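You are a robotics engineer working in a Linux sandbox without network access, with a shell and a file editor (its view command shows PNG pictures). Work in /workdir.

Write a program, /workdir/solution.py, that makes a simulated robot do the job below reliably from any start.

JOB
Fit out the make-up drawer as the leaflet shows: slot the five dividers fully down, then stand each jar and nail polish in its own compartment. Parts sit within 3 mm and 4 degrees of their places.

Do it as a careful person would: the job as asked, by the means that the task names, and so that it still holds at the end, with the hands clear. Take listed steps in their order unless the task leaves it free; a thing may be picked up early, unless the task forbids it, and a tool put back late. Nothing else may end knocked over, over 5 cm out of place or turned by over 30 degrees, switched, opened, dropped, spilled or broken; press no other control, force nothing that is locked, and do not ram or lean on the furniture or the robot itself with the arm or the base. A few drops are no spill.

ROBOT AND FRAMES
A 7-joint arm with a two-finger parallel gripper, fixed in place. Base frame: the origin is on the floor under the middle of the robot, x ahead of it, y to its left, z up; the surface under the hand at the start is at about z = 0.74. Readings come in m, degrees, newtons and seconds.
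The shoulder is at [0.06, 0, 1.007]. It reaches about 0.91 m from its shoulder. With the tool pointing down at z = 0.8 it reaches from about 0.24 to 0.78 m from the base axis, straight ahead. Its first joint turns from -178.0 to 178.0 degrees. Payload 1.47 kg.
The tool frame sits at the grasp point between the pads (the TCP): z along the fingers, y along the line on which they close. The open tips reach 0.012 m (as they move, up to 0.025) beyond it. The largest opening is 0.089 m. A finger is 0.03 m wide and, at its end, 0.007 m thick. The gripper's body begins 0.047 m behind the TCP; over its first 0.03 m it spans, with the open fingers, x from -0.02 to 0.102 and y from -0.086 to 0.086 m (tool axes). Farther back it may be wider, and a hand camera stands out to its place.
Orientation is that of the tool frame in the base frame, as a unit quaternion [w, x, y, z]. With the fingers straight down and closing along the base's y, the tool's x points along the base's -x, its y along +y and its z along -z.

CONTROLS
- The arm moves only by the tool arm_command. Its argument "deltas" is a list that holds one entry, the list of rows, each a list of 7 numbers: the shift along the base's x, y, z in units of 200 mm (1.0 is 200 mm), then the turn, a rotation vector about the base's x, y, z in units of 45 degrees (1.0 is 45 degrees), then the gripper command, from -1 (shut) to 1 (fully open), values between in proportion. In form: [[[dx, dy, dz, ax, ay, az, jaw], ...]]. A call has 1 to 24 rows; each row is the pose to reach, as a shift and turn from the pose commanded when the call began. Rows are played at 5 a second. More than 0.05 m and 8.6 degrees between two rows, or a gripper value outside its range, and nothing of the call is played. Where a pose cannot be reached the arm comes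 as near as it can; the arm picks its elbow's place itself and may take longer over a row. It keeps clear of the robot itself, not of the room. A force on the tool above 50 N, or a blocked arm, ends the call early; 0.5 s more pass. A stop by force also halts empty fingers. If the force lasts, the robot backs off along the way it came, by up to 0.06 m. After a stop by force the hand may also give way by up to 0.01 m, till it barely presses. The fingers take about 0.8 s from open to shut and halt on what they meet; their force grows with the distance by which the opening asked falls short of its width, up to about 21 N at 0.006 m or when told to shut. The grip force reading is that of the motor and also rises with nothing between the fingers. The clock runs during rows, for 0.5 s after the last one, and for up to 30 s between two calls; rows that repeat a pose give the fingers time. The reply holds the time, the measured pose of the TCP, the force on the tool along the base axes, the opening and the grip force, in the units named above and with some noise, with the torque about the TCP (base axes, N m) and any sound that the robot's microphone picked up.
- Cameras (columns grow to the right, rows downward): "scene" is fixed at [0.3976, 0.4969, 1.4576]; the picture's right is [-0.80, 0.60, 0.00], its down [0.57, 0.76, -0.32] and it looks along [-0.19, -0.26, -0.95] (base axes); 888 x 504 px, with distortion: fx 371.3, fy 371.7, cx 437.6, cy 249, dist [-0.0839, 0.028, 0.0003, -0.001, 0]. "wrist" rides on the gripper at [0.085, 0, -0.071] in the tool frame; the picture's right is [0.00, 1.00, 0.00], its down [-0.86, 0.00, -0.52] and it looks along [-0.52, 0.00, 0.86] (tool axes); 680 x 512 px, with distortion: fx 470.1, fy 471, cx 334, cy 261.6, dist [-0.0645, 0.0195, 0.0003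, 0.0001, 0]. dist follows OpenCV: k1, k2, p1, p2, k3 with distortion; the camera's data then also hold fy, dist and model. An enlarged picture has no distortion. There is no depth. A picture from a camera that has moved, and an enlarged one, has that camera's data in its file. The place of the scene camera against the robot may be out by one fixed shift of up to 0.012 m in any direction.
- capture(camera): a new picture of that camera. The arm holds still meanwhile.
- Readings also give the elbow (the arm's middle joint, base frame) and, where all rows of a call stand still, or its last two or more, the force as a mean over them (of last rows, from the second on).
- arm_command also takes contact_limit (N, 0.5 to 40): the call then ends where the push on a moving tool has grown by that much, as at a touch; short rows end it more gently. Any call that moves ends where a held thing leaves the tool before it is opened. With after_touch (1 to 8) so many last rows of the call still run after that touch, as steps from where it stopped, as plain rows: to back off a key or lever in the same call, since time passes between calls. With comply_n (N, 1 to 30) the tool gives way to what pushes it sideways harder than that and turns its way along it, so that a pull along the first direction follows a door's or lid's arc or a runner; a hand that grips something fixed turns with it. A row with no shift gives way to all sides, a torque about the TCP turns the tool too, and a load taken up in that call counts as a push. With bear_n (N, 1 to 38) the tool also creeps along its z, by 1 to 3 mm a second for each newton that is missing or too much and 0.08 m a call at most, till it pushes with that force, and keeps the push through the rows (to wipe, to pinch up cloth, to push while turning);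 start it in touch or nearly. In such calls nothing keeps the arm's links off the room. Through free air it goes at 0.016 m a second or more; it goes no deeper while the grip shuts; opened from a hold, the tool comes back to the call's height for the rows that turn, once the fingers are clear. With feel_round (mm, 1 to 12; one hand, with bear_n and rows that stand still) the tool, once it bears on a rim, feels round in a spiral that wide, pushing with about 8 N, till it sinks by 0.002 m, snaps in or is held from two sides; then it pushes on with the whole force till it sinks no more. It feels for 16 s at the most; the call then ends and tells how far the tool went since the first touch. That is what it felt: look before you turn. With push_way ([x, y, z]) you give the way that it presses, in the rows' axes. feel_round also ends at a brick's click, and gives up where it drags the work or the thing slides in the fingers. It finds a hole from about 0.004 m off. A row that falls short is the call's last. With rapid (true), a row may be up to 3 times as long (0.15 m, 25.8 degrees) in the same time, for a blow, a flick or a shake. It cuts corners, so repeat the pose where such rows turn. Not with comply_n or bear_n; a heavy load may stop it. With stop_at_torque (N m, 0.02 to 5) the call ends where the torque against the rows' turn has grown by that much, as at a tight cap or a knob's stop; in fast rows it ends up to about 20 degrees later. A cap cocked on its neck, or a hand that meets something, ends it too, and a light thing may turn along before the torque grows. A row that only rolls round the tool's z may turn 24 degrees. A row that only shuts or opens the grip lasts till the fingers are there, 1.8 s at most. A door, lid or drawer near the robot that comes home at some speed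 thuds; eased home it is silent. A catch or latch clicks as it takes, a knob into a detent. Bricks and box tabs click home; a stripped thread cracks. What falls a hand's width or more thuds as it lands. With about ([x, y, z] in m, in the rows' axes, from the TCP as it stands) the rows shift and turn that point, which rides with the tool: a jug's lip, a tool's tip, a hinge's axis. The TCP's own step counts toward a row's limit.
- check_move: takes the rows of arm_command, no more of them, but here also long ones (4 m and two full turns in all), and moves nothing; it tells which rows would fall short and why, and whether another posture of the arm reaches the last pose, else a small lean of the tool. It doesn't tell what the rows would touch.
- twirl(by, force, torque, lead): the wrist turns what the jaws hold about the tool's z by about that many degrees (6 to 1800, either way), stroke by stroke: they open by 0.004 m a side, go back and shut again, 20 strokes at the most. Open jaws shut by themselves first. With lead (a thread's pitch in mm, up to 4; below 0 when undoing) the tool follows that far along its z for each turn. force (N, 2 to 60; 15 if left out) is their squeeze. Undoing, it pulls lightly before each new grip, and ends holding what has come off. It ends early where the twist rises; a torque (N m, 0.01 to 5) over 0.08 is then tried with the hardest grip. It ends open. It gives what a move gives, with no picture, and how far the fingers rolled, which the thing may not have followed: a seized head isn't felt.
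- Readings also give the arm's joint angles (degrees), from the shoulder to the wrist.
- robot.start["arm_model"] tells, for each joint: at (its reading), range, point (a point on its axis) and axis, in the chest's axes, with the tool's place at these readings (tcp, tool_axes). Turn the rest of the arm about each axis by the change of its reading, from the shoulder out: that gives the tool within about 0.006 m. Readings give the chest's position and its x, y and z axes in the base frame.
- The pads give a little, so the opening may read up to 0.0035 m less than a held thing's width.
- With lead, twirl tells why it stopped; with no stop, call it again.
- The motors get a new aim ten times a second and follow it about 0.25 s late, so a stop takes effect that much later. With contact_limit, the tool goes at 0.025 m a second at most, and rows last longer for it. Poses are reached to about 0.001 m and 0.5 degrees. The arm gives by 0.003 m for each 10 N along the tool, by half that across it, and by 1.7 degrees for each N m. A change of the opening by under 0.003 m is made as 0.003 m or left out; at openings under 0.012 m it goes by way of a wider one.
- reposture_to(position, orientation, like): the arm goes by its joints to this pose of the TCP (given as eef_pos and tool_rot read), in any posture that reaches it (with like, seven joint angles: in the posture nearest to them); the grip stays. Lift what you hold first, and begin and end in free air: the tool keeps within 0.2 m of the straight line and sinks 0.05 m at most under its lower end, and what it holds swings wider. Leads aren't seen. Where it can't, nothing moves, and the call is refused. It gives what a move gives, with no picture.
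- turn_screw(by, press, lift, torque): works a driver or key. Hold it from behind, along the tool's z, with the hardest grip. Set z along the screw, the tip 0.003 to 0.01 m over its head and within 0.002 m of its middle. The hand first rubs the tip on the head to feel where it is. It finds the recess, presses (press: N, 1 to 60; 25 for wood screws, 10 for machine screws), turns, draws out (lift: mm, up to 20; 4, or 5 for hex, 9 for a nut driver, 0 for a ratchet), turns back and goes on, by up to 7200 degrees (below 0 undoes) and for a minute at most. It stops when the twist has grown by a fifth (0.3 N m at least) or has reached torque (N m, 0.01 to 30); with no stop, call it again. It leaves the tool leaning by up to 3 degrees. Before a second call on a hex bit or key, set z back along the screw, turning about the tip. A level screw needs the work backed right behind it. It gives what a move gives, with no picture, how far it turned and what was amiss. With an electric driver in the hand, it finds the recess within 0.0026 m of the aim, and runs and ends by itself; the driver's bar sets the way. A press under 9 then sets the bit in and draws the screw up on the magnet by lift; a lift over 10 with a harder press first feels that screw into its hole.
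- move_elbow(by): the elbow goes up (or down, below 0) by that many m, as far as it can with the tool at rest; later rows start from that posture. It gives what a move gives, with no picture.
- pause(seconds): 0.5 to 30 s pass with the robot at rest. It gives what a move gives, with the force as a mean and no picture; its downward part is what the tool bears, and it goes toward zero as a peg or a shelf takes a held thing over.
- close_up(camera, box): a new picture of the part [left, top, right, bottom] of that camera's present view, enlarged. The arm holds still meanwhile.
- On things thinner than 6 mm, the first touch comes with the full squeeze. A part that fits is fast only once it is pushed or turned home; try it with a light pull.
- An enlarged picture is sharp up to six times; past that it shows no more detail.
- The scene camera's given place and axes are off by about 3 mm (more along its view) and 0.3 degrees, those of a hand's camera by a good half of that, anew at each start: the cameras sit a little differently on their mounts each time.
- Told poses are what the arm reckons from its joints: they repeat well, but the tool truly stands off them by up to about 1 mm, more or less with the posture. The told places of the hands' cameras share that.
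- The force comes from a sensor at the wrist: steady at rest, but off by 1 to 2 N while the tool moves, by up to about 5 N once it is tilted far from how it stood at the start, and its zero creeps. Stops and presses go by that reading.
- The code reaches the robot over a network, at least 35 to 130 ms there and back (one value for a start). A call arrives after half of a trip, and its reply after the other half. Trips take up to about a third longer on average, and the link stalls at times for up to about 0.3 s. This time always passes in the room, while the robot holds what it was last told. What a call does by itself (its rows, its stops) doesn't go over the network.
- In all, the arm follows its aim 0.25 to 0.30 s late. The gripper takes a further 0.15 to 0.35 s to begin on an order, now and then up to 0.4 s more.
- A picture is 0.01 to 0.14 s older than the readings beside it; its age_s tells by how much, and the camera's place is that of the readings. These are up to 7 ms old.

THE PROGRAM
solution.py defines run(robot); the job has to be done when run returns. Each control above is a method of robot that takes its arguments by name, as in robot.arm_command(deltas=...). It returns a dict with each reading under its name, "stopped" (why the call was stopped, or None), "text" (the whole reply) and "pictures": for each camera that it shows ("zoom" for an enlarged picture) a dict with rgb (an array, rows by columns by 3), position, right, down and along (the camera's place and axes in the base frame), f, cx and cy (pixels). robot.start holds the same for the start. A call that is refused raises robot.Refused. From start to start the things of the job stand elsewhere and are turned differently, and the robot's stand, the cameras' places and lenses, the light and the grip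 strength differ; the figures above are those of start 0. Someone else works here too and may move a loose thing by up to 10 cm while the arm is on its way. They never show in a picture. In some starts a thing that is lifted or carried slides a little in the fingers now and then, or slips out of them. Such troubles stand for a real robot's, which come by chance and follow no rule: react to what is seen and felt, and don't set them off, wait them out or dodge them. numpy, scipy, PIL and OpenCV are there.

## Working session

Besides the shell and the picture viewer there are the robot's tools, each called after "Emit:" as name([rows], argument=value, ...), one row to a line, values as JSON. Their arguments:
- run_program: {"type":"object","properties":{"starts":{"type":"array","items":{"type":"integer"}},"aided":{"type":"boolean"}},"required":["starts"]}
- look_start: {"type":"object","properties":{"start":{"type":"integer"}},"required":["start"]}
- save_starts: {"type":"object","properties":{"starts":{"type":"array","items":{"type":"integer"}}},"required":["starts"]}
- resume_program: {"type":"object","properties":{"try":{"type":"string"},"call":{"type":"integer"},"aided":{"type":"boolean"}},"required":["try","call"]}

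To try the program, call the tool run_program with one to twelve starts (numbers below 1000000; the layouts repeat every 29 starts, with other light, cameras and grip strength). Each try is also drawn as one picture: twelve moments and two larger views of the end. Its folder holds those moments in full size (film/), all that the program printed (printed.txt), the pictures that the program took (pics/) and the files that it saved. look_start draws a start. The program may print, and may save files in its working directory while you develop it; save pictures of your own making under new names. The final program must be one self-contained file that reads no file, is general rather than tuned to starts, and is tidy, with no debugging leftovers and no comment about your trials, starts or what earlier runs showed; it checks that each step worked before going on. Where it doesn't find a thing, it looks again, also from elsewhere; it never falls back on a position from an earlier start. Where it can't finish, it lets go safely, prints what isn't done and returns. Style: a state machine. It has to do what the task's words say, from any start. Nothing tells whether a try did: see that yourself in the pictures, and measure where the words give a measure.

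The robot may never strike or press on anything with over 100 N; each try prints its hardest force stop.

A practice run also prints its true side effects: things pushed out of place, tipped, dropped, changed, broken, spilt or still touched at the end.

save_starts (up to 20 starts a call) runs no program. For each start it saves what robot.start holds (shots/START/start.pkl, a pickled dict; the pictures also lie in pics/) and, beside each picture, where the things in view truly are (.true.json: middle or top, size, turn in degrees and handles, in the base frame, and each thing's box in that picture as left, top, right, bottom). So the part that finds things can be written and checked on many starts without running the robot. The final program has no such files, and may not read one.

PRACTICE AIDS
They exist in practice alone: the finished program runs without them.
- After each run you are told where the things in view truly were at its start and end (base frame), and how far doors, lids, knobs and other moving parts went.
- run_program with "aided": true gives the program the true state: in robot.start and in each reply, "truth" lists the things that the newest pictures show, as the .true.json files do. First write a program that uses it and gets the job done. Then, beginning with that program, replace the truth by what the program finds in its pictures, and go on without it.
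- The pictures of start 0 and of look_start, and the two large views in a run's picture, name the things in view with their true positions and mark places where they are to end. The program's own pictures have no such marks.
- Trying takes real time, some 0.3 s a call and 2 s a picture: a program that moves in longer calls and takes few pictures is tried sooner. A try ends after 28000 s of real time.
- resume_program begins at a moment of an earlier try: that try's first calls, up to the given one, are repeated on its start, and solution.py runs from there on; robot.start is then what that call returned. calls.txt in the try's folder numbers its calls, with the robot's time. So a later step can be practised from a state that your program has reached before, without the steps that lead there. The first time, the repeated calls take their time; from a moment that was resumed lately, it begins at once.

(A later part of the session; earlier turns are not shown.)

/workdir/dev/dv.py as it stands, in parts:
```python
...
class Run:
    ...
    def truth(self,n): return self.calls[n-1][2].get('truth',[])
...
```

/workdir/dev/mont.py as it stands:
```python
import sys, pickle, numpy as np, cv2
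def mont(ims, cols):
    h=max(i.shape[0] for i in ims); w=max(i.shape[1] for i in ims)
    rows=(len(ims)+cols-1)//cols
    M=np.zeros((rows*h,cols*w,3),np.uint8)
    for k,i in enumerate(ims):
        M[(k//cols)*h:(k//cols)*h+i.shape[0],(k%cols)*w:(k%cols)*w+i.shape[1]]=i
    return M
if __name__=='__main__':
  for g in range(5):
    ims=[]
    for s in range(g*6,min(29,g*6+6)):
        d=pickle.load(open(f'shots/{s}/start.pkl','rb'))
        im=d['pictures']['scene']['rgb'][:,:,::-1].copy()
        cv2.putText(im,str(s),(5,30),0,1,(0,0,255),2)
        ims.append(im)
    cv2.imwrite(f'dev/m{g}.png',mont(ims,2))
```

```bash
cd /workdir; awk '/== slot_divider/{c++} c==4' runs/021_start298/log.txt | awk '/== find_divider/{exit} 1' | sed -E 's/ sig \[[^]]*\]//; s/ +/ /g' | cut -c1-110 | head -100
```

```text
[246] == slot_divider short divider
[247] drawer Fit([522.1 301.3 748.9] yaw -89.45 tilt 0.02 sup 0.88 n 91)
[250] h 85.5 [0.1 0.1 0.1] [-0.01 -0.01 0. ]
[251] h 83 [0. 0. 0.1] [ 0.01 -0.02 0. ]
[252] h 80.5 [0.1 0.2 0.1] [-0.04 0. 0. ]
[253] h 78 [ 0.1 -0.1 0.1] [0.02 0.01 0.01]
[254] h 75.5 [ 0.1 -0. 0.3] [0.01 0. 0.01]
[255] h 73 [0.3 0.2 0.1] [-0.02 0.05 0. ]
[256] h 70.5 [ 0.1 -0.1 0.2] [0.01 0. 0. ]
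[257] h 68 [ 1.1 -0.3 0.1] [0.03 0.01 0.02]
[258] h 65.5 [ 0.7 -0.3 0.1] [0.03 0.01 0.02]
[259] h 63 [ 0.2 -0.1 0.1] [ 0.03 -0.02 0. ]
[260] h 60.5 [-0.1 0. -0.1] [-0. -0.04 0. ]
[261] h 58 [ 0.1 -0. 0.1] [ 0.02 -0.01 0. ]
[262] h 55.5 [ 0.2 -0. 0.2] [0.01 0.02 0.01]
[263] h 53 [0.2 0.1 0.1] [-0. 0.01 0. ]
[264] h 50.5 [ 0.1 -0. 0.2] [0.01 0. 0. ]
[265] h 48 [0.1 0.3 0.3] [-0.04 0. 0. ]
[266] h 45.5 [0.1 0.2 0.4] [-0.03 -0.01 0. ]
[267] h 43 [ 0.6 -1.6 1.5] [ 0.03 -0.14 -0.14]
[268] h 46 [ 0.5 -0. -0.1] [ 0.03 -0.02 0. ]
[268] SNAG 0.1 [ 0. -0.8 0. 0. 0. 0. ]
[270] h 43.5 [-0. -0.8 1.2] [ 0.02 -0.12 -0.07]
[271] h 46.5 [0.1 0.2 0.1] [-0.02 -0.01 -0.01]
[271] SNAG 0 [ 0. -0.8 0. 0. 0. 0. ]
[273] h 44 [ 0.3 -0. 0.1] [ 0.02 -0.01 0. ]
[274] h 41.5 [-0.2 -0.6 2.8] [ 0.02 -0.15 -0.13]
[275] h 44.5 [0.3 0.4 0.1] [-0.06 -0.01 -0.01]
[275] SNAG 0 [0. 0.7 0. 0. 0. 0. ]
[277] h 42 [ 0.4 -0.4 2. ] [ 0.01 -0.13 -0.1 ]
[278] h 45 [-0.2 0.2 -0.1] [-0.03 -0.05 0. ]
[278] SNAG 0.1 [0.8 0. 0. 0. 0. 0. ]
[280] h 42.5 [-0.5 -0.9 1.8] [ 0.01 -0.17 -0.09]
[281] h 45.5 [-0.1 0.1 0.1] [ 0.01 -0.03 -0.01]
[281] SNAG 0 [ 0. -0.8 0. 0. 0. 0. ]
[283] h 43 [-0.1 -0.4 0.3] [ 0.04 -0.05 -0.03]
[284] h 40.5 [-1.9 -0.7 3.3] [ 0.01 -0.24 -0.13]
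[285] h 43.5 [ 0.1 -0.3 0.4] [ 0. -0.01 -0.02]
[285] SNAG 0 [-0.8 0. 0. 0. 0. 0. ]
[287] h 41 [0.2 0.3 3. ] [-0.02 0.02 -0.11]
[288] h 44 [ 0.3 -0. 0. ] [0.01 0.03 0.01]
[288] SNAG 0 [ 0. -1.4 0. 0. 0. 0. ]
[290] h 41.5 [1.5 1.9 3. ] [-0. 0.34 -0.15]
[291] h 44.5 [0.8 0.9 0.1] [ 0. 0.04 -0.08]
[291] SNAG 0 [0.8 0.8 0. 0. 0. 0. ]
[293] h 42 [0.6 0.9 1.7] [ 0.04 0.2 -0.09]
[294] h 45 [0.4 0.1 0. ] [0.01 0.07 0. ]
[294] SNAG 0 [0. 0.8 0. 0. 0. 0. ]
[296] h 42.5 [-0.5 0. 1.2] [ 0.01 -0.05 -0.03]
[297] h 45.5 [0.2 0.2 0. ] [-0.02 0.03 0. ]
[297] SNAG 1.2 [0. 0. 0. 0. 0. 0.]
[299] h 43 [0. 0.1 0.6] [ 0.01 0.01 -0.01]
[300] h 40.5 [-0.8 -0.2 3.1] [ 0.04 -0.08 -0.12]
[301] h 43.5 [0.3 0.1 0.3] [0.01 0.04 0. ]
[301] SNAG 0 [0. 2.1 0. 0. 0. 0. ]
[303] h 41 [-1.6 -2. 3.9] [ 0.06 -0.26 -0.15]
[304] h 44 [ 0.2 -0.5 0.2] [ 0.02 0.02 -0.05]
[304] SNAG 0 [ 0. -2.8 0. 0. 0. 0. ]
[306] h 41.5 [0. 1.2 2.6] [ 0.05 0.27 -0.13]
[307] h 44.5 [ 0.3 -0. 0.2] [ 0.03 0.05 -0.01]
[307] SNAG 0 [0. 0.8 0. 0. 0. 0. ]
[309] h 42 [ 0.1 -0. 1.8] [ 0.05 0.06 -0.06]
[310] h 45 [ 0.4 -0. 0.2] [ 0.02 0.08 -0.01]
[310] SNAG 1.6 [0. 0. 0. 0. 0. 0.]
[312] h 42.5 [0.3 0.2 1.1] [ 0.01 0.09 -0.05]
[313] h 40 [-2.1 -0.4 3.8] [ 0.02 -0.24 -0.16]
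[314] h 43 [0.4 0.2 0.5] [-0.02 0.09 -0.01]
[314] SNAG 0 [-0.8 0. 0. 0. 0. 0. ]
[316] h 40.5 [ 0.9 0.9 -0.3] [ 0.02 0.06 -0.21]
[317] h 38 [0.9 0.3 0.6] [ 0.03 0.08 -0.24]
[318] h 35.5 [0.4 0. 0.4] [ 0.02 0.06 -0.04]
[319] h 33 [0.1 0. 0.3] [ 0.02 0.02 -0.05]
[320] h 30.5 [0. 0. 0.4] [ 0.03 -0.02 -0.05]
[321] h 28 [0.3 0.1 0.4] [ 0.02 0.02 -0.05]
[322] h 25.5 [0.6 0. 0.5] [ 0.02 0.06 -0.04]
[323] h 23 [0.7 0. 0.3] [ 0.02 0.09 -0.05]
[324] h 20.5 [ 0. -0.1 0.3] [ 0.01 0.02 -0.04]
[325] h 17 [0.3 0.1 0.4] [ 0.02 0.04 -0.05]
[326] h 13.5 [ 0.1 -0.1 0.2] [ 0.03 0.02 -0.03]
[327] h 10 [ 0.4 -0.1 0.4] [ 0.03 0.05 -0.05]
[328] h 6.5 [0.4 0. 0.3] [-0.01 0.05 -0.04]
[329] h 3 [ 0.3 -0.1 0.3] [ 0.02 0.04 -0.05]
[330] h -0.5 [-0.3 -0.5 3.2] [ 0.01 0.11 -0.05]
[331] h -4 [-2.9 -2.1 9.1] [ 0.04 -0.08 -0.1 ]
[332] seated 0.4282 15 [ 0.5712 -1.2844 0. ]
```

```bash
cd /workdir; cat > /tmp/a.py <<'E'
import sys; sys.path.insert(0,'dev')
from dv import *
for d in sorted(glob.glob('runs/021_*')):
    r=Run(d); o=[]; state=''
    for l in r.log.split('\n'):
        m=re.match(r'\[(\d+)\] == (\w+)',l)
        if m: state=m.group(2)
        if state=='survey_items': break
        m=re.match(r'\[(\d+)\] drawer Fit\(\[([^\]]*)\] yaw (\S+)',l)
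        if m:
            t=[t for t in r.truth(int(m.group(1))) if t['name']=='make-up drawer'][0]
            if not o: print(d[5:],t.get('turn',t),end=' ') if d.endswith('291') else print(d[5:],end=' ')
            key=[k for k in t if 'turn' in k or 'yaw' in k][0]
            o.append(('S' if state=='slot_divider' else '')+'%.2f'%(float(m.group(3))-t[key]))
        m=re.match(r'\[(\d+)\] seated \S+ (\d+)',l)
        if m: o[-1]+='(%s)'%m.group(2)
    print(' '.join(o))
E
python3 /tmp/a.py
```

```text
021_start291 {'name': 'make-up drawer', 'centre': [0.286, 0.518, 0.788], 'size': [0.304, 0.243, 0.078], 'yaw': -46.0, 'tilt': 0, 'foot_top_z': [0.749, 0.827]} 0.03 0.06 0.01 0.06 0.06 0.17 S0.22(1) S0.19(3) S0.26(0) S0.36(3) S0.10(0)
021_start292 -0.02 -0.05 -0.11 -0.40 -0.10 -0.05 S-0.05(1) S-0.02(1) S-0.11(1) S-0.02(2) S-0.05(0)
021_start294 -0.53 -0.52 -0.54 -0.61 -0.52 -0.33 S-0.27(1) S-0.24(4) S-0.17(1) S-0.14(0) S-0.35(3)
021_start296 0.37 0.39 0.52 0.38 0.46 0.50 S0.53(0) S0.51(0) S0.50(1) S0.58(1) S0.47(0)
021_start297 -0.39 -0.38 -0.43 -0.50 -0.39 -0.49 S-0.50(10) S-0.48(0) S-0.41(0) S-0.46(1) S-0.61(0)
021_start298 0.13 0.14 0.10 0.11 0.13 0.28 S0.43(2) S0.45(1) S0.43(1) S0.55(15) S0.36(2)
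021_start300 0.09 0.06 0.03 0.02 0.08 0.05 S-0.06(0) S0.05(1) S-0.03(0) S0.01(0) S0.07(1)
021_start301 -0.27 -0.27 -0.23 -0.22 -0.21 -0.16 S-0.10(2) S-0.09(1) S-0.13(1) S-0.01(1) S-0.12(2)
021_start303 0.04 0.04 0.01 -0.01 0.03 0.06 S0.13(1) S-0.01(0) S0.08(2) S0.12(2) S0.03(0)
021_start304 -0.56 -0.57 -0.53 -0.55 -0.48 -0.47 S-0.53(2) S-0.50(1) S-0.50(1) S-0.41(0) S-0.51(1)
021_start305 -0.47 -0.47 -0.52 -0.50 -0.48 -0.52 S-0.58(2) S-0.46(0) S-0.43(0) S-0.58(1) S-0.55(1)
021_start306 -0.13 -0.11 -0.08 -0.13 -0.07 -0.05 S-0.04(0) S-0.13(0) S-0.06(5) S0.16(8) S-0.05(0)
```

```bash
cd /workdir; ls; ls dev dev/src; wc -l dev/src/*.py; cat dev/build.sh
```

```text
__pycache__
dev
pics
runs
shots
solution.py
start0
dev:
a1.py
a2.py
a3.py
a4.py
a5.py
a6.py
a7.py
a8.py
b1.py
b10.py
b11.py
b2.py
b3.py
b4.py
b5.py
b6.py
b7.py
b8.py
b9.py
build.sh
c1.py
c2.py
c3.py
c4.py
c5.py
c6.py
c7.py
c8.py
cases.py
d1.py
d2.py
d3.py
data.py
dv.py
e1.py
e2.py
e3.py
e4.py
e5.py
e6.py
ev.py
kin0.py
lg.sh
lib0.py
lr.sh
m0.png
m1.png
m2.png
m3.png
m4.png
meas.py
mont.py
rect.py
sol.py
src
src_old
src_old2
src_old3
src_old4
src_old5
t1.py
t2.py
t3.py
t4.py
t5.py
t6.py
vis0.py
wrap.py
x1.py
x2.py
x3.py
x4.py
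x5.py
xb.sh
xdrop.py

dev/src:
p1_base.py
p2_vision.py
p3_find.py
p4_arm.py
p5_plan.py
p6_slot.py
p7_job.py
   267 dev/src/p1_base.py
   387 dev/src/p2_vision.py
   244 dev/src/p3_find.py
   289 dev/src/p4_arm.py
   321 dev/src/p5_plan.py
    77 dev/src/p6_slot.py
   613 dev/src/p7_job.py
  2198 total
#!/bin/bash
# build.sh [dev]: join the parts; with "dev" add the logging wrapper
cd /workdir
cat dev/src/p*.py > dev/sol.py
cp dev/sol.py solution.py
if [ -n "$1" ]; then cat dev/wrap.py >> solution.py; fi
if [ -n "$2" ]; then cat "$2" >> solution.py; fi
python3 -m py_compile solution.py
```

```bash
cd /workdir; cat dev/src/p6_slot.py
```

```text
# ---------------------------------------------------------------- feeling a divider into its slots

HOVER = 0.09


def dead_band(value, width):
    return np.sign(value) * np.maximum(abs(value) - width, 0)


class Slotting:
    """Lowers a held divider in short steps, giving way to side forces and backing off from snags."""
    NEAR_SEAT, MOST_SNAGS = 0.022, 16

    def __init__(self, arm, hold, seat, length):
        self.arm, self.grasp, self.seat, self.half = arm, invert(hold), seat, length / 2
        self.height, self.drag, self.sweep, self.zero = HOVER - 0.002, 0.0, 0.0007, None

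    @property
    def tool(self):
        return shifted(self.seat @ self.grasp, UP * self.height)

    def sense(self, rise):
        """Rise or sink, then read force and torque at the middle of the divider's lower edge."""
        self.height += rise
        self.arm.settle(self.tool)
        force, torque = (self.arm.wrench - self.zero) @ self.seat[:3, :3]
        torque += np.cross(self.grasp[:3, 3] + UP * DIVIDER_HEIGHT / 2, force)
        note('h', self.height * 1e3, force.round(1), torque.round(2))
        return force, torque

    def comply(self, force, torque):
        give = np.clip(0.0003 * dead_band(force[:2], 0.5), -0.0012, 0.0012)
        self.seat = nudge(self.seat, [*give, 0, 0, 0, 0.0003 * dead_band(torque[2], 0.05) / self.half ** 2])

    def clear_snag(self, force, torque):
        """Lift a little. Drag on the way up means that it is wedged; else the push tells where to go."""
        eased, eased_torque = self.sense(0.003)
        self.drag, push = max(0.0, -eased[2]), force - eased
        if self.drag > 0.6:
            mean_torque = (torque + eased_torque) / 2
            self.comply((force + eased) / 2, mean_torque)
            change = [0, 0, 0, 0, 0.5 * DEG * np.sign(dead_band(mean_torque[1], 0.04)), 0]
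        else:
            # The arm gives slantwise, so a flat touch by itself pushes the tool toward the shoulder.
            outward = unit(self.seat[:3, 3] * (1, 1, 0)) @ self.seat[:3, :2]
            shift = 0.0008 * np.sign(dead_band(push[:2] + 0.25 * push[2] * outward, max(0.45, 0.35 * push[2])))
            away = np.sign(dead_band(torque[1] - eased_torque[1], 0.06))
            if self.height > LINER_TOP + 0.003 and away:
                shift[0] = away * (0.0008 if shift[0] * away > 0 else 0.0015)
            elif not shift.any() and push[2] > 1.8:
                shift[1], self.sweep = self.sweep, -self.sweep - 0.0007 * np.sign(self.sweep)
            elif not shift.any():
                self.drag = push[2]
            change = [*shift, 0, 0, 0, 0]
        note('SNAG', self.drag, np.array(change))
        self.seat = nudge(self.seat, change)
        self.arm.settle(self.tool)

    def lower(self):
        """Go down to the floor. Returns how far over its seat the divider seems to have stopped."""
        self.arm.true_up(self.tool)
        self.zero, snags, first = self.arm.wrench, 0, self.seat
        while self.height > -0.012 and snags < self.MOST_SNAGS and gap(self.seat, first)[0] < 0.008:
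            force, torque = self.sense(-0.0025 if self.height > self.NEAR_SEAT else -0.0035)
            if self.height > self.NEAR_SEAT and force[2] > self.drag + 0.9:
                snags += 1
                self.clear_snag(force, torque)
            elif force[2] > 7:
                self.height = self.arm.pose[2, 3] - (self.seat @ self.grasp)[2, 3]
                self.arm.settle(self.tool)
                note('seated', self.height * 1e3, snags, (invert(first) @ self.seat)[:3, 3] * 1e3)
                return self.height
            else:
                self.comply(force, torque)
        raise Trouble('the divider does not go in')
```

```bash
cd /workdir; cat dev/src/p1_base.py dev/src/p4_arm.py
```

```text
"""Fit out the make-up drawer: five dividers, then the jars, then the nail polishes.

Everything is found by fitting models of the parts to pictures. The job is a state
machine (class Job); each state checks its result and names the state that follows.
Lengths are in metres, angles in radians, poses are 4 x 4 matrices in the base frame.
"""
from dataclasses import dataclass, field, replace
from functools import cached_property, lru_cache
from itertools import combinations, islice, product

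import cv2
import numpy as np
from scipy.optimize import least_squares, linear_sum_assignment
from scipy.spatial.transform import Rotation

DEG = np.pi / 180
UP = np.array([0.0, 0.0, 1.0])


# ---------------------------------------------------------------- geometry

def unit(v):
    v = np.asarray(v, float)
    return v / np.maximum(np.linalg.norm(v, axis=-1, keepdims=True), 1e-12)


def wrap(angle):
    return (angle + np.pi) % (2 * np.pi) - np.pi


def turn(vector):
    return cv2.Rodrigues(np.asarray(vector, float))[0]


def turn_vector(matrix):
    return Rotation.from_matrix(matrix).as_rotvec()


def make_pose(place=(0, 0, 0), axes=np.eye(3)):
    pose = np.eye(4)
    pose[:3, :3], pose[:3, 3] = axes, place
    return pose


def level_pose(place, yaw):
    return make_pose(place, turn(UP * yaw))


def axes_from(x, z):
    """Axes with the given z, and with x as near as it can be to the given one."""
    z = unit(z)
    x = unit(x - z * (np.asarray(x) @ z))
    return np.column_stack([x, np.cross(z, x), z])


def apply(pose, points):
    return np.asarray(points, float) @ pose[:3, :3].T + pose[:3, 3]


def invert(pose):
    return make_pose(-pose[:3, :3].T @ pose[:3, 3], pose[:3, :3].T)


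def nudge(pose, change):
    """The pose shifted by change[:3] and turned by change[3:], in its own axes."""
    return pose @ make_pose(change[:3], turn(change[3:]))


def shifted(pose, shift):
    return make_pose(pose[:3, 3] + shift, pose[:3, :3])


HALF_TURN = level_pose((0, 0, 0), np.pi)
EITHER_WAY = (np.eye(4), HALF_TURN)
UPSIDE_DOWN = make_pose(axes=turn((np.pi, 0, 0)))


def yaw_of(pose):
    return np.arctan2(pose[1, 0], pose[0, 0])


def tilt_of(pose):
    return np.arccos(np.clip(pose[2, 2], -1, 1))


def gap(a, b):
    """Distance and angle between two poses."""
    return (np.linalg.norm(a[:3, 3] - b[:3, 3]),
            np.linalg.norm(turn_vector(a[:3, :3].T @ b[:3, :3])))


def heading(yaw):
    return np.array([np.cos(yaw), np.sin(yaw), 0.0])


# ---------------------------------------------------------------- the parts

TABLE_Z = 0.740
BOARD_Z = 0.749
BOARD_HALF = (0.350, 0.180)

# The drawer's frame: under the middle of its inside, x to the right, y to the back.
INSIDE_HALF = (0.132, 0.097)
WALL, LINER, SLOT = 0.012, 0.004, 0.005
FLOOR_TOP, LINER_TOP, WALL_TOP, FRONT_TOP = 0.006, 0.050, 0.068, 0.078
SLOTS_X = (-0.065, 0.0, 0.065)
SLOTS_Y = (-0.032, 0.032)
COMPARTMENTS = list(product((-0.0975, -0.0325, 0.0325, 0.0975), (-0.0635, 0.0, 0.0635)))

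DIVIDER_LENGTH = {'long': 0.263, 'short': 0.193}
DIVIDER_HEIGHT, DIVIDER_THICK, CHAMFER = 0.040, 0.004, 0.002
NOTCHES = {'long': (1, SLOTS_X), 'short': (-1, SLOTS_Y)}  # from above, from below
RACK = (('long', -0.325), ('long', -0.291),
        ('short', -0.257), ('short', -0.223), ('short', -0.189))

# Turned things: rings (height, radius) of the coloured body, then of the black cap.
SHAPES = {'jar': (((0.0, 0.0238), (0.001, 0.0245), (0.055, 0.0245), (0.056, 0.0235)),),
          'nail polish': (((0.0005, 0.0176), (0.0015, 0.0179), (0.0255, 0.0179), (0.032, 0.009)),
                          ((0.032, 0.0081), (0.060, 0.0081), (0.061, 0.0073)))}
GLOSS = {'jar': 0.0, 'nail polish': 0.0008}  # how near its outline a body shows no colour
GROOVE_Z = 0.037
ITEMS = (('pink', 'jar'), ('yellow', 'jar'), ('blue', 'jar'),
         ('teal', 'nail polish'), ('purple', 'nail polish'), ('red', 'nail polish'))

WHITE, WOOD, GREEN, OTHER = range(4)


@dataclass(eq=False)
class Body:
    """A rigid thing made of boxes: rows of low corner, high corner and material."""
    boxes: np.ndarray
    pose: np.ndarray

    def at(self, pose):
        return replace(self, pose=pose)

    def hit(self, eye, rays):
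        """How far each ray goes until it meets the thing, and the material there."""
        origin, local = apply(invert(self.pose), eye), rays @ self.pose[:3, :3]
        inverse = 1 / np.where(abs(local) < 1e-9, 1e-9, local)[:, None]
        a, b = (self.boxes[:, :3] - origin) * inverse, (self.boxes[:, 3:6] - origin) * inverse
        enter, leave = np.minimum(a, b).max(2), np.maximum(a, b).min(2)
        enter[(enter > leave) | (enter < 0)] = np.inf
        return enter.min(1), self.boxes[enter.argmin(1), 6]

    def distance(self, points):
        """The least distance of some points from the thing."""
        local = apply(invert(self.pose), points)
        apart = np.maximum(self.boxes[:, :3] - local.max(0), local.min(0) - self.boxes[:, 3:6]).max(1)
        boxes = self.boxes[apart <= max(0.03, apart.min())]
        beyond = np.maximum(boxes[:, :3] - local[:, None], local[:, None] - boxes[:, 3:6])
        return (np.linalg.norm(np.maximum(beyond, 0), axis=2) + np.minimum(beyond.max(2), 0)).min()


@dataclass(eq=False)
class Turned:
    """A jar or a nail polish. Its frame lies in the middle of its foot, with z along its axis."""
    colour: str
    kind: str
    pose: np.ndarray

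    def at(self, pose):
        return replace(self, pose=pose)

    @property
    def cylinders(self):
        """Low end, high end and radius of the body and of the cap."""
        return [(rings[0][0], rings[-1][0], rings[1][1]) for rings in SHAPES[self.kind]]

    @property
    def middle(self):
        return apply(self.pose, UP * self.cylinders[0][1] / 2)

    def hit(self, eye, rays):
        origin, local = apply(invert(self.pose), eye), rays @ self.pose[:3, :3] + 1e-9
        slope = (local[:, :2] ** 2).sum(1)
        nearest = -(local[:, :2] @ origin[:2]) / slope
        distance = np.full(len(rays), np.inf)
        for low, high, radius in self.cylinders:
            square = nearest ** 2 - (origin[:2] @ origin[:2] - (radius + 0.002) ** 2) / slope
            half = np.sqrt(np.maximum(square, 0))
            ends = np.sort((np.array([[low], [high + 0.002]]) - origin[2]) / local[:, 2], axis=0)
            enter, leave = np.maximum(nearest - half, ends[0]), np.minimum(nearest + half, ends[1])
            distance = np.minimum(distance, np.where((enter < leave) & (enter > 0), enter, np.inf))
        return distance, np.full(len(rays), OTHER)

    def distance(self, points):
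        x, y, z = apply(invert(self.pose), points).T
        beyond = np.array([(np.hypot(x, y) - radius, np.maximum(low - z, z - high))
                           for low, high, radius in self.cylinders])
        return (np.linalg.norm(np.maximum(beyond, 0), axis=1) + np.minimum(beyond.max(1), 0)).min()


@lru_cache(maxsize=None)
def ring_points(rings, count=48):
    return np.array([radius * heading(angle) + z * UP for z, radius in rings
                     for angle in np.arange(count) * 2 * np.pi / count])


def corners(low, high):
    return np.array(list(product(*zip(low, high))), float)


def box_skin(low, high, spacing):
    counts = np.ceil(np.subtract(high, low) / spacing).astype(int) + 1
    points = np.array(list(product(*map(np.linspace, low, high, counts))))
    return points[(np.isclose(points, low) | np.isclose(points, high)).any(1)]


def drawer_boxes():
    a, b = INSIDE_HALF
    boxes = [(-a, -b, 0, a, b, FLOOR_TOP, WHITE),
             (-a - WALL, -b, 0, -a, b + WALL, WALL_TOP, WHITE),
             (a, -b, 0, a + WALL, b + WALL, WALL_TOP, WHITE),
             (-a, b, 0, a, b + WALL, WALL_TOP, WHITE),
             (-0.152, -b - WALL, 0, 0.152, -b, FRONT_TOP, WHITE),
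             (-0.013, -b - WALL - 0.025, 0.026, 0.013, -b - WALL, 0.052, OTHER)]
    for y, (x0, x1) in product((-b, b - LINER), between_slots(a, SLOTS_X)):
        boxes.append((x0, y, FLOOR_TOP, x1, y + LINER, LINER_TOP, WOOD))
    for x, (y0, y1) in product((-a, a - LINER), between_slots(b, SLOTS_Y)):
        boxes.append((x, y0, FLOOR_TOP, x + LINER, y1, LINER_TOP, WOOD))
    return np.array(boxes)


def between_slots(half, slots):
    ends = [-half] + [s + side * SLOT / 2 for s in slots for side in (-1, 1)] + [half]
    return list(zip(ends[::2], ends[1::2]))


def divider_boxes(kind):
    """A divider about its middle, with x along it and z up."""
    a, t, h = DIVIDER_LENGTH[kind] / 2, DIVIDER_THICK / 2, DIVIDER_HEIGHT / 2
    way, slots = NOTCHES[kind]
    spans = [(-a + CHAMFER, a - CHAMFER, 0, -h), (-a, a, 0, -h + CHAMFER)]
    for x0, x1 in between_slots(a, slots):
        spans += [(x0, x1, 0, h - CHAMFER), (x0 + CHAMFER, x1 - CHAMFER, 0, h)]
    return np.array([(x0, -t, min(way * z0, way * z1), x1, t, max(way * z0, way * z1), WOOD)
                     for x0, x1, z0, z1 in spans])


def board_boxes():
    a, b = BOARD_HALF
    boxes = [(-a, -b, TABLE_Z - BOARD_Z, a, b, 0, GREEN)]
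    for (kind, x), side in product(RACK, (-1, 1)):
        y = side * (DIVIDER_LENGTH[kind] / 2 - 0.034)
        boxes.append((x - 0.009, y - 0.009, 0, x + 0.009, y + 0.009, 0.014, OTHER))
    return np.array(boxes)


def rack_pose(x):
    """Where a divider stands in its rack, in the board's frame."""
    return level_pose((x, 0, DIVIDER_HEIGHT / 2), np.pi / 2)


def slot_poses(kind):
    """Where the dividers of a kind belong, in the drawer's frame."""
    z = FLOOR_TOP + DIVIDER_HEIGHT / 2
    if kind == 'long':
        return [level_pose((0, y, z), 0) for y in SLOTS_Y]
    return [level_pose((x, 0, z), np.pi / 2) for x in SLOTS_X]


def placed_boxes(boxes, pose):
    """Boxes carried over by a pose that turns them by right angles."""
    a, b = apply(pose, boxes[:, :3]), apply(pose, boxes[:, 3:6])
    return np.column_stack([np.minimum(a, b), np.maximum(a, b), boxes[:, 6]])


# ---------------------------------------------------------------- the hand and what is in its way

FULL_OPENING = 0.0887
CAMERA_PLACE = np.array([0.085, 0.0, -0.071])
CAMERA_WAY = unit([-0.52, 0.0, 0.86])
PAD_HALF, PAD_LENGTH = 0.0155, 0.038


def tip_reach(opening):
    """How far the finger tips lie beyond the TCP; the fingers ride on 55 mm links."""
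    return np.sqrt(0.055 ** 2 - (0.0355 - (FULL_OPENING - opening) / 2) ** 2) - 0.030


def finger_boxes(opening):
    """Pad and back rib of the finger on the tool's +y side."""
    y, tip = opening / 2, tip_reach(opening)
    return [((-PAD_HALF, y, tip - PAD_LENGTH), (PAD_HALF, y + 0.007, tip)),
            ((-0.012, y + 0.007, tip - 0.052), (0.012, y + 0.0135, tip - 0.008))]


@lru_cache(maxsize=None)
def hand_points(opening):
    """Points on the skin of the hand, in the tool's frame."""
    finger = np.vstack([box_skin(low, high, (0.007, 0.0036, 0.007)) for low, high in finger_boxes(opening)])
    joint = np.array([0, opening / 2 + 0.016, tip_reach(opening) - 0.044])
    knuckle = np.array([0, 0.055 + 0.385 * opening, -0.039 - 0.28 * opening])
    link = np.vstack([np.linspace(joint + (x, 0, 0), knuckle + (x / 2, 0, 0), 6) for x in (-0.015, 0, 0.015)]
                     + [np.linspace(knuckle, (0, 0.052, -0.090), 4)])
    camera = box_skin((-0.014, -0.014, -0.026), (0.014, 0.014, 0.002), 0.014)
    rest = [link, link * (1, -1, 1),
            box_skin((-0.024, -0.050, -0.075), (0.024, 0.050, -0.047), 0.013),
            box_skin((-0.034, -0.050, -0.160), (0.034, 0.050, -0.085), 0.025),
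            box_skin((-0.057, -0.017, -0.122), (-0.034, 0.017, -0.080), 0.017),
            box_skin((-0.042, -0.048, -0.290), (0.042, 0.048, -0.185), 0.035),
            np.linspace((0.035, 0, -0.117), (0.075, 0, -0.088), 4),
            apply(make_pose(CAMERA_PLACE, axes_from((1, 0, 0), CAMERA_WAY)), camera)]
    return np.vstack([finger, finger * (1, -1, 1), *rest])


def clearance(tool, opening, things):
    """The least distance of the hand from the things and from the table."""
    points = apply(tool, hand_points(round(opening, 3)))
    least = points[:, 2].min() - TABLE_Z
    for thing in things:
        if least > -0.003:
            least = min(least, thing.distance(points))
    return least


def camera_aim(target, distance, yaw, lean=0.0):
    """The tool pose that puts the target in the middle of the hand's picture.

    The camera stands on the side `yaw`; `lean` swings the fingers toward that side,
    and at 31 degrees the camera looks straight down."""
    axes = axes_from(heading(yaw), heading(yaw) * np.sin(lean) - UP * np.cos(lean))
    return make_pose(target - axes @ (CAMERA_WAY * distance + CAMERA_PLACE), axes)


# ---------------------------------------------------------------- the arm

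class Trouble(Exception):
    """A step did not work."""


class Kinematics:
    """The arm's joints, for planning postures with the elbow up."""
    SWING, BEND = (-102 * DEG, 102 * DEG), (36 * DEG, 168 * DEG)  # these keep the arm off the robot's body

    def __init__(self, start):
        model, chest = start['arm_model'], np.array(start['chest position'])
        self.rest = np.radians(model['at'])
        self.limits = np.radians(model['range']) + (4 * DEG, -4 * DEG)
        self.limits[0], self.limits[3] = self.SWING, self.BEND
        self.pivots, self.axes = np.array(model['point']) + chest, unit(model['axis'])
        self.tool = make_pose(np.array(model['tcp']) + chest, np.transpose(model['tool_axes']))
        self.shoulder = self.pivots[0]

    def forward(self, joints):
        frame, axes, pivots = np.eye(4), [], []
        for axis, pivot, angle in zip(self.axes, self.pivots, joints - self.rest):
            axes.append(frame[:3, :3] @ axis)
            pivots.append(apply(frame, pivot))
            spin = turn(axis * angle)
            frame = frame @ make_pose(pivot - spin @ pivot, spin)
        return frame @ self.tool, np.array(axes), np.array(pivots)

    def polar(self, pose):
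        """A tool pose as azimuth, radius, height, spin about the tool and two parts of lean."""
        x, y = pose[:2, 3] - self.shoulder[:2]
        azimuth = np.arctan2(y, x)
        axes = turn(-UP * azimuth) @ pose[:3, :3]
        lean = unit(np.cross(-UP, axes[:, 2])) * np.arccos(np.clip(-axes[2, 2], -1, 1))
        return np.array([azimuth, np.hypot(x, y), pose[2, 3], yaw_of(turn(-lean) @ axes), *lean[:2]])

    def from_polar(self, values):
        azimuth, radius, z, spin, *lean = values
        axes = turn(UP * azimuth) @ turn([*lean, 0]) @ axes_from(heading(spin), -UP)
        return make_pose(self.shoulder * (1, 1, 0) + radius * heading(azimuth) + z * UP, axes)

    def solve(self, pose):
        """Joint angles for a tool pose, or None if it is out of comfortable reach."""
        azimuth, _, _, spin, _, _ = self.polar(pose)
        joints = np.array([azimuth, 0.3, 0.0, 1.6, 0.0, 1.1, -spin])
        last = np.inf
        for count in range(40):
            tool, axes, pivots = self.forward(joints)
            error = np.concatenate([pose[:3, 3] - tool[:3, 3],
                                    0.3 * cv2.Rodrigues(pose[:3, :3] @ tool[:3, :3].T)[0][:, 0]])
            size = np.linalg.norm(error)
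            if size < 3e-4:
                return joints
            if count > 6 and size > 0.97 * last:
                break
            last = size
            jacobian = np.vstack([np.cross(axes, tool[:3, 3] - pivots).T, 0.3 * axes.T])
            jacobian[:, 2] = 0
            change = jacobian.T @ np.linalg.solve(jacobian @ jacobian.T + 1e-4 * np.eye(6), error)
            joints = np.clip(joints + change * min(1, 0.5 / abs(change).max()), *self.limits.T)
        return None

    def reaches(self, *poses):
        return all(self.solve(pose) is not None for pose in poses)


class Arm:
    """Moves, grips and pictures. `aim` is the pose that was commanded last."""
    TRAVEL_Z = 0.93

    def __init__(self, robot):
        self.robot, self.reading = robot, robot.start
        self.kinematics = Kinematics(robot.start)
        self.aim = self.pose
        self.asked = 0.0 if robot.start['finger_force'] > 8 else self.opening
        self.mounting, self.gains = np.zeros(6), {}
        self.free_radius = 0.62

    @property
    def pose(self):
        w, x, y, z = self.reading['tool_rot']
        return make_pose(self.reading['eef_pos'], Rotation.from_quat([x, y, z, w]).as_matrix())

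    @property
    def opening(self):
        return self.reading['gripper_width']

    @property
    def holding(self):
        return self.asked == 0 and self.opening > 0.0015

    @property
    def wrench(self):
        return np.array([self.reading['force'], self.reading['torque']])

    def play(self, path, **options):
        """Go through the poses of a path. Returns why the arm stopped early, or None."""
        jaw = float(np.clip(2 * self.asked / FULL_OPENING - 1, -1, 1))
        for first in range(0, len(path), 20):
            part = path[first:first + 20]
            rows = [[*((pose[:3, 3] - self.aim[:3, 3]) / 0.2),
                     *(turn_vector(pose[:3, :3] @ self.aim[:3, :3].T) / (45 * DEG)), jaw] for pose in part]
            self.reading = self.robot.arm_command(deltas=[np.array(rows).tolist()], **options)
            self.aim = part[-1]
            if self.reading['stopped']:
                self.aim = self.pose
                return self.reading['stopped']
        return None

    def stands_at(self, pose):
        distance, angle = gap(self.pose, pose)
        return distance < 0.004 and angle < 2 * DEG

    def follow(self, path):
        """Go through free air, and make sure of the arrival."""
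        stop = self.play(path)
        if not stop and not self.stands_at(path[-1]):
            self.aim = self.pose
            if np.linalg.norm(self.wrench[0]) < 6:
                stop = self.play(self.line(path[-1], 0.02) + [path[-1]])
        if stop or not self.stands_at(path[-1]):
            self.aim = self.pose
            raise Trouble(stop or 'the arm fell short')

    def line(self, goal, step):
        distance, angle = gap(self.aim, goal)
        count = int(np.ceil(max(distance / step, angle / min(7 * DEG, 6 * step), 1)))
        spin = turn_vector(goal[:3, :3] @ self.aim[:3, :3].T)
        return [make_pose(self.aim[:3, 3] + (goal[:3, 3] - self.aim[:3, 3]) * share,
                          turn(spin * share) @ self.aim[:3, :3])
                for share in np.arange(1, count + 1) / count]

    def move(self, goal, step=0.025):
        """Go straight to a pose through free air."""
        if max(gap(self.aim, goal)) > 1e-4:
            self.follow(self.line(goal, step) + [goal])

    def settle(self, goal):
        """Go slowly to a pose and stand there for a steady reading of the force."""
        stop = self.play(self.line(goal, 0.003) + [goal] * 2)
        if stop:
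            raise Trouble(stop)

    def true_up(self, goal):
        """Go to a pose, then take out what the arm misses it by."""
        self.move(goal, 0.01)
        self.aim = self.pose
        self.settle(goal)

    def feel(self, goal, limit, step=0.003):
        """Go straight to a pose, but stop at a touch. Returns True if it touched."""
        stop = self.play(self.line(goal, step) + [goal], contact_limit=limit)
        if stop and 'left the tool' in stop:
            raise Trouble(stop)
        return bool(stop)

    def swing(self, goal):
        """Go round the shoulder, keeping the last joint within its range."""
        a, b = self.kinematics.polar(self.aim), self.kinematics.polar(goal)
        b[0] = a[0] + wrap(b[0] - a[0])
        fine = [self.kinematics.from_polar(a + (b - a) * share) for share in np.linspace(0, 1, 41)]
        distance, angle = np.array([gap(p, q) for p, q in zip(fine, fine[1:])]).max(0) * 40
        count = int(np.ceil(1.4 * max(distance / 0.035, angle / (8 * DEG), 0.5)))
        eased = np.arange(1, count + 1) / count
        eased -= 0.39 * np.sin(2 * np.pi * eased) / (2 * np.pi)
        self.follow([self.kinematics.from_polar(a + (b - a) * share) for share in eased] + [goal])

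    def raised(self, pose, z, radius=np.inf):
        """The pose lifted to a height, and drawn in to a radius or as far as reach demands."""
        lifted = shifted(pose, UP * max(0.0, z - pose[2, 3]))
        inward = unit(-pose[:3, 3] * (1, 1, 0))
        least = max(0.0, np.hypot(*pose[:2, 3]) - radius - max(0.0, lifted[2, 3] - self.TRAVEL_Z) / 2)
        options = (shifted(lifted, inward * (least + d)) for d in np.arange(0, 0.15, 0.01))
        return next((option for option in options if self.kinematics.reaches(option)), lifted)

    def can_work_at(self, tool, start):
        """Whether the hand can travel to `start`, close in to `tool` and lift from there."""
        return (self.kinematics.reaches(tool, start, shifted(tool, UP * 0.07))
                and self.kinematics.reaches(self.raised(start, self.TRAVEL_Z, self.free_radius)))

    def travel(self, goal, height=TRAVEL_Z):
        """Take the hand to a pose by way of free air, with the elbow up."""
        above = self.raised(goal, height, self.free_radius)
        joints = self.kinematics.solve(above)
        if joints is None:
            raise Trouble('a pose is out of reach')
        self.move(self.raised(self.aim, height), 0.035)
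        self.move(self.raised(self.aim, height, self.free_radius), 0.035)
        x, y, z, w = Rotation.from_matrix(above[:3, :3]).as_quat().tolist()
        try:
            self.reading = self.robot.reposture_to(position=above[:3, 3].tolist(), orientation=[w, x, y, z],
                                                   like=np.degrees(joints).tolist())
        except self.robot.Refused:
            self.swing(above)
        if self.reading['stopped'] or not self.stands_at(above):
            self.aim = self.pose
            raise Trouble(self.reading['stopped'] or 'the arm fell short')
        self.aim = above
        self.move(self.raised(goal, height), 0.02)
        self.move(goal)

    def carry(self, goal, z, overhang):
        """Take a held thing, which sticks out by `overhang`, to a pose by way of the height z."""
        self.move(self.raised(self.aim, z), 0.015)
        self.move(self.raised(self.aim, z, self.free_radius - overhang))
        self.swing(self.raised(goal, z, self.free_radius - overhang))
        self.move(self.raised(goal, z))
        self.move(goal, 0.015)

    def grip(self, opening):
        if abs(opening - self.asked) > 1e-4:
            self.asked = opening
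            self.play([self.aim])

    def view(self, camera='wrist'):
        picture = self.robot.capture(camera=camera)['pictures'][camera]
        view = View(picture, self.gains.setdefault(camera, white_balance(picture)))
        if camera == 'wrist':
            view.correct(self.mounting)
            for (low, high), side in product(finger_boxes(self.opening), (1, -1)):
                view.hide(apply(self.pose, corners(np.subtract(low, 0.001), np.add(high, 0.001)) * (1, side, 1)))
        return view

    def close_up(self, view, points):
        """An enlarged picture of the part of the hand's present view that holds some points."""
        pixels = np.clip(view.project(points) - View.BORDER, 0, np.array(view.size) - 2 * View.BORDER - 1)
        box = np.concatenate([pixels.min(0), pixels.max(0)]).astype(int).tolist()
        zoom = View(self.robot.close_up(camera='wrist', box=box)['pictures']['zoom'], self.gains['wrist'])
        zoom.pose = view.pose @ invert(view.told) @ zoom.told
        return zoom
```

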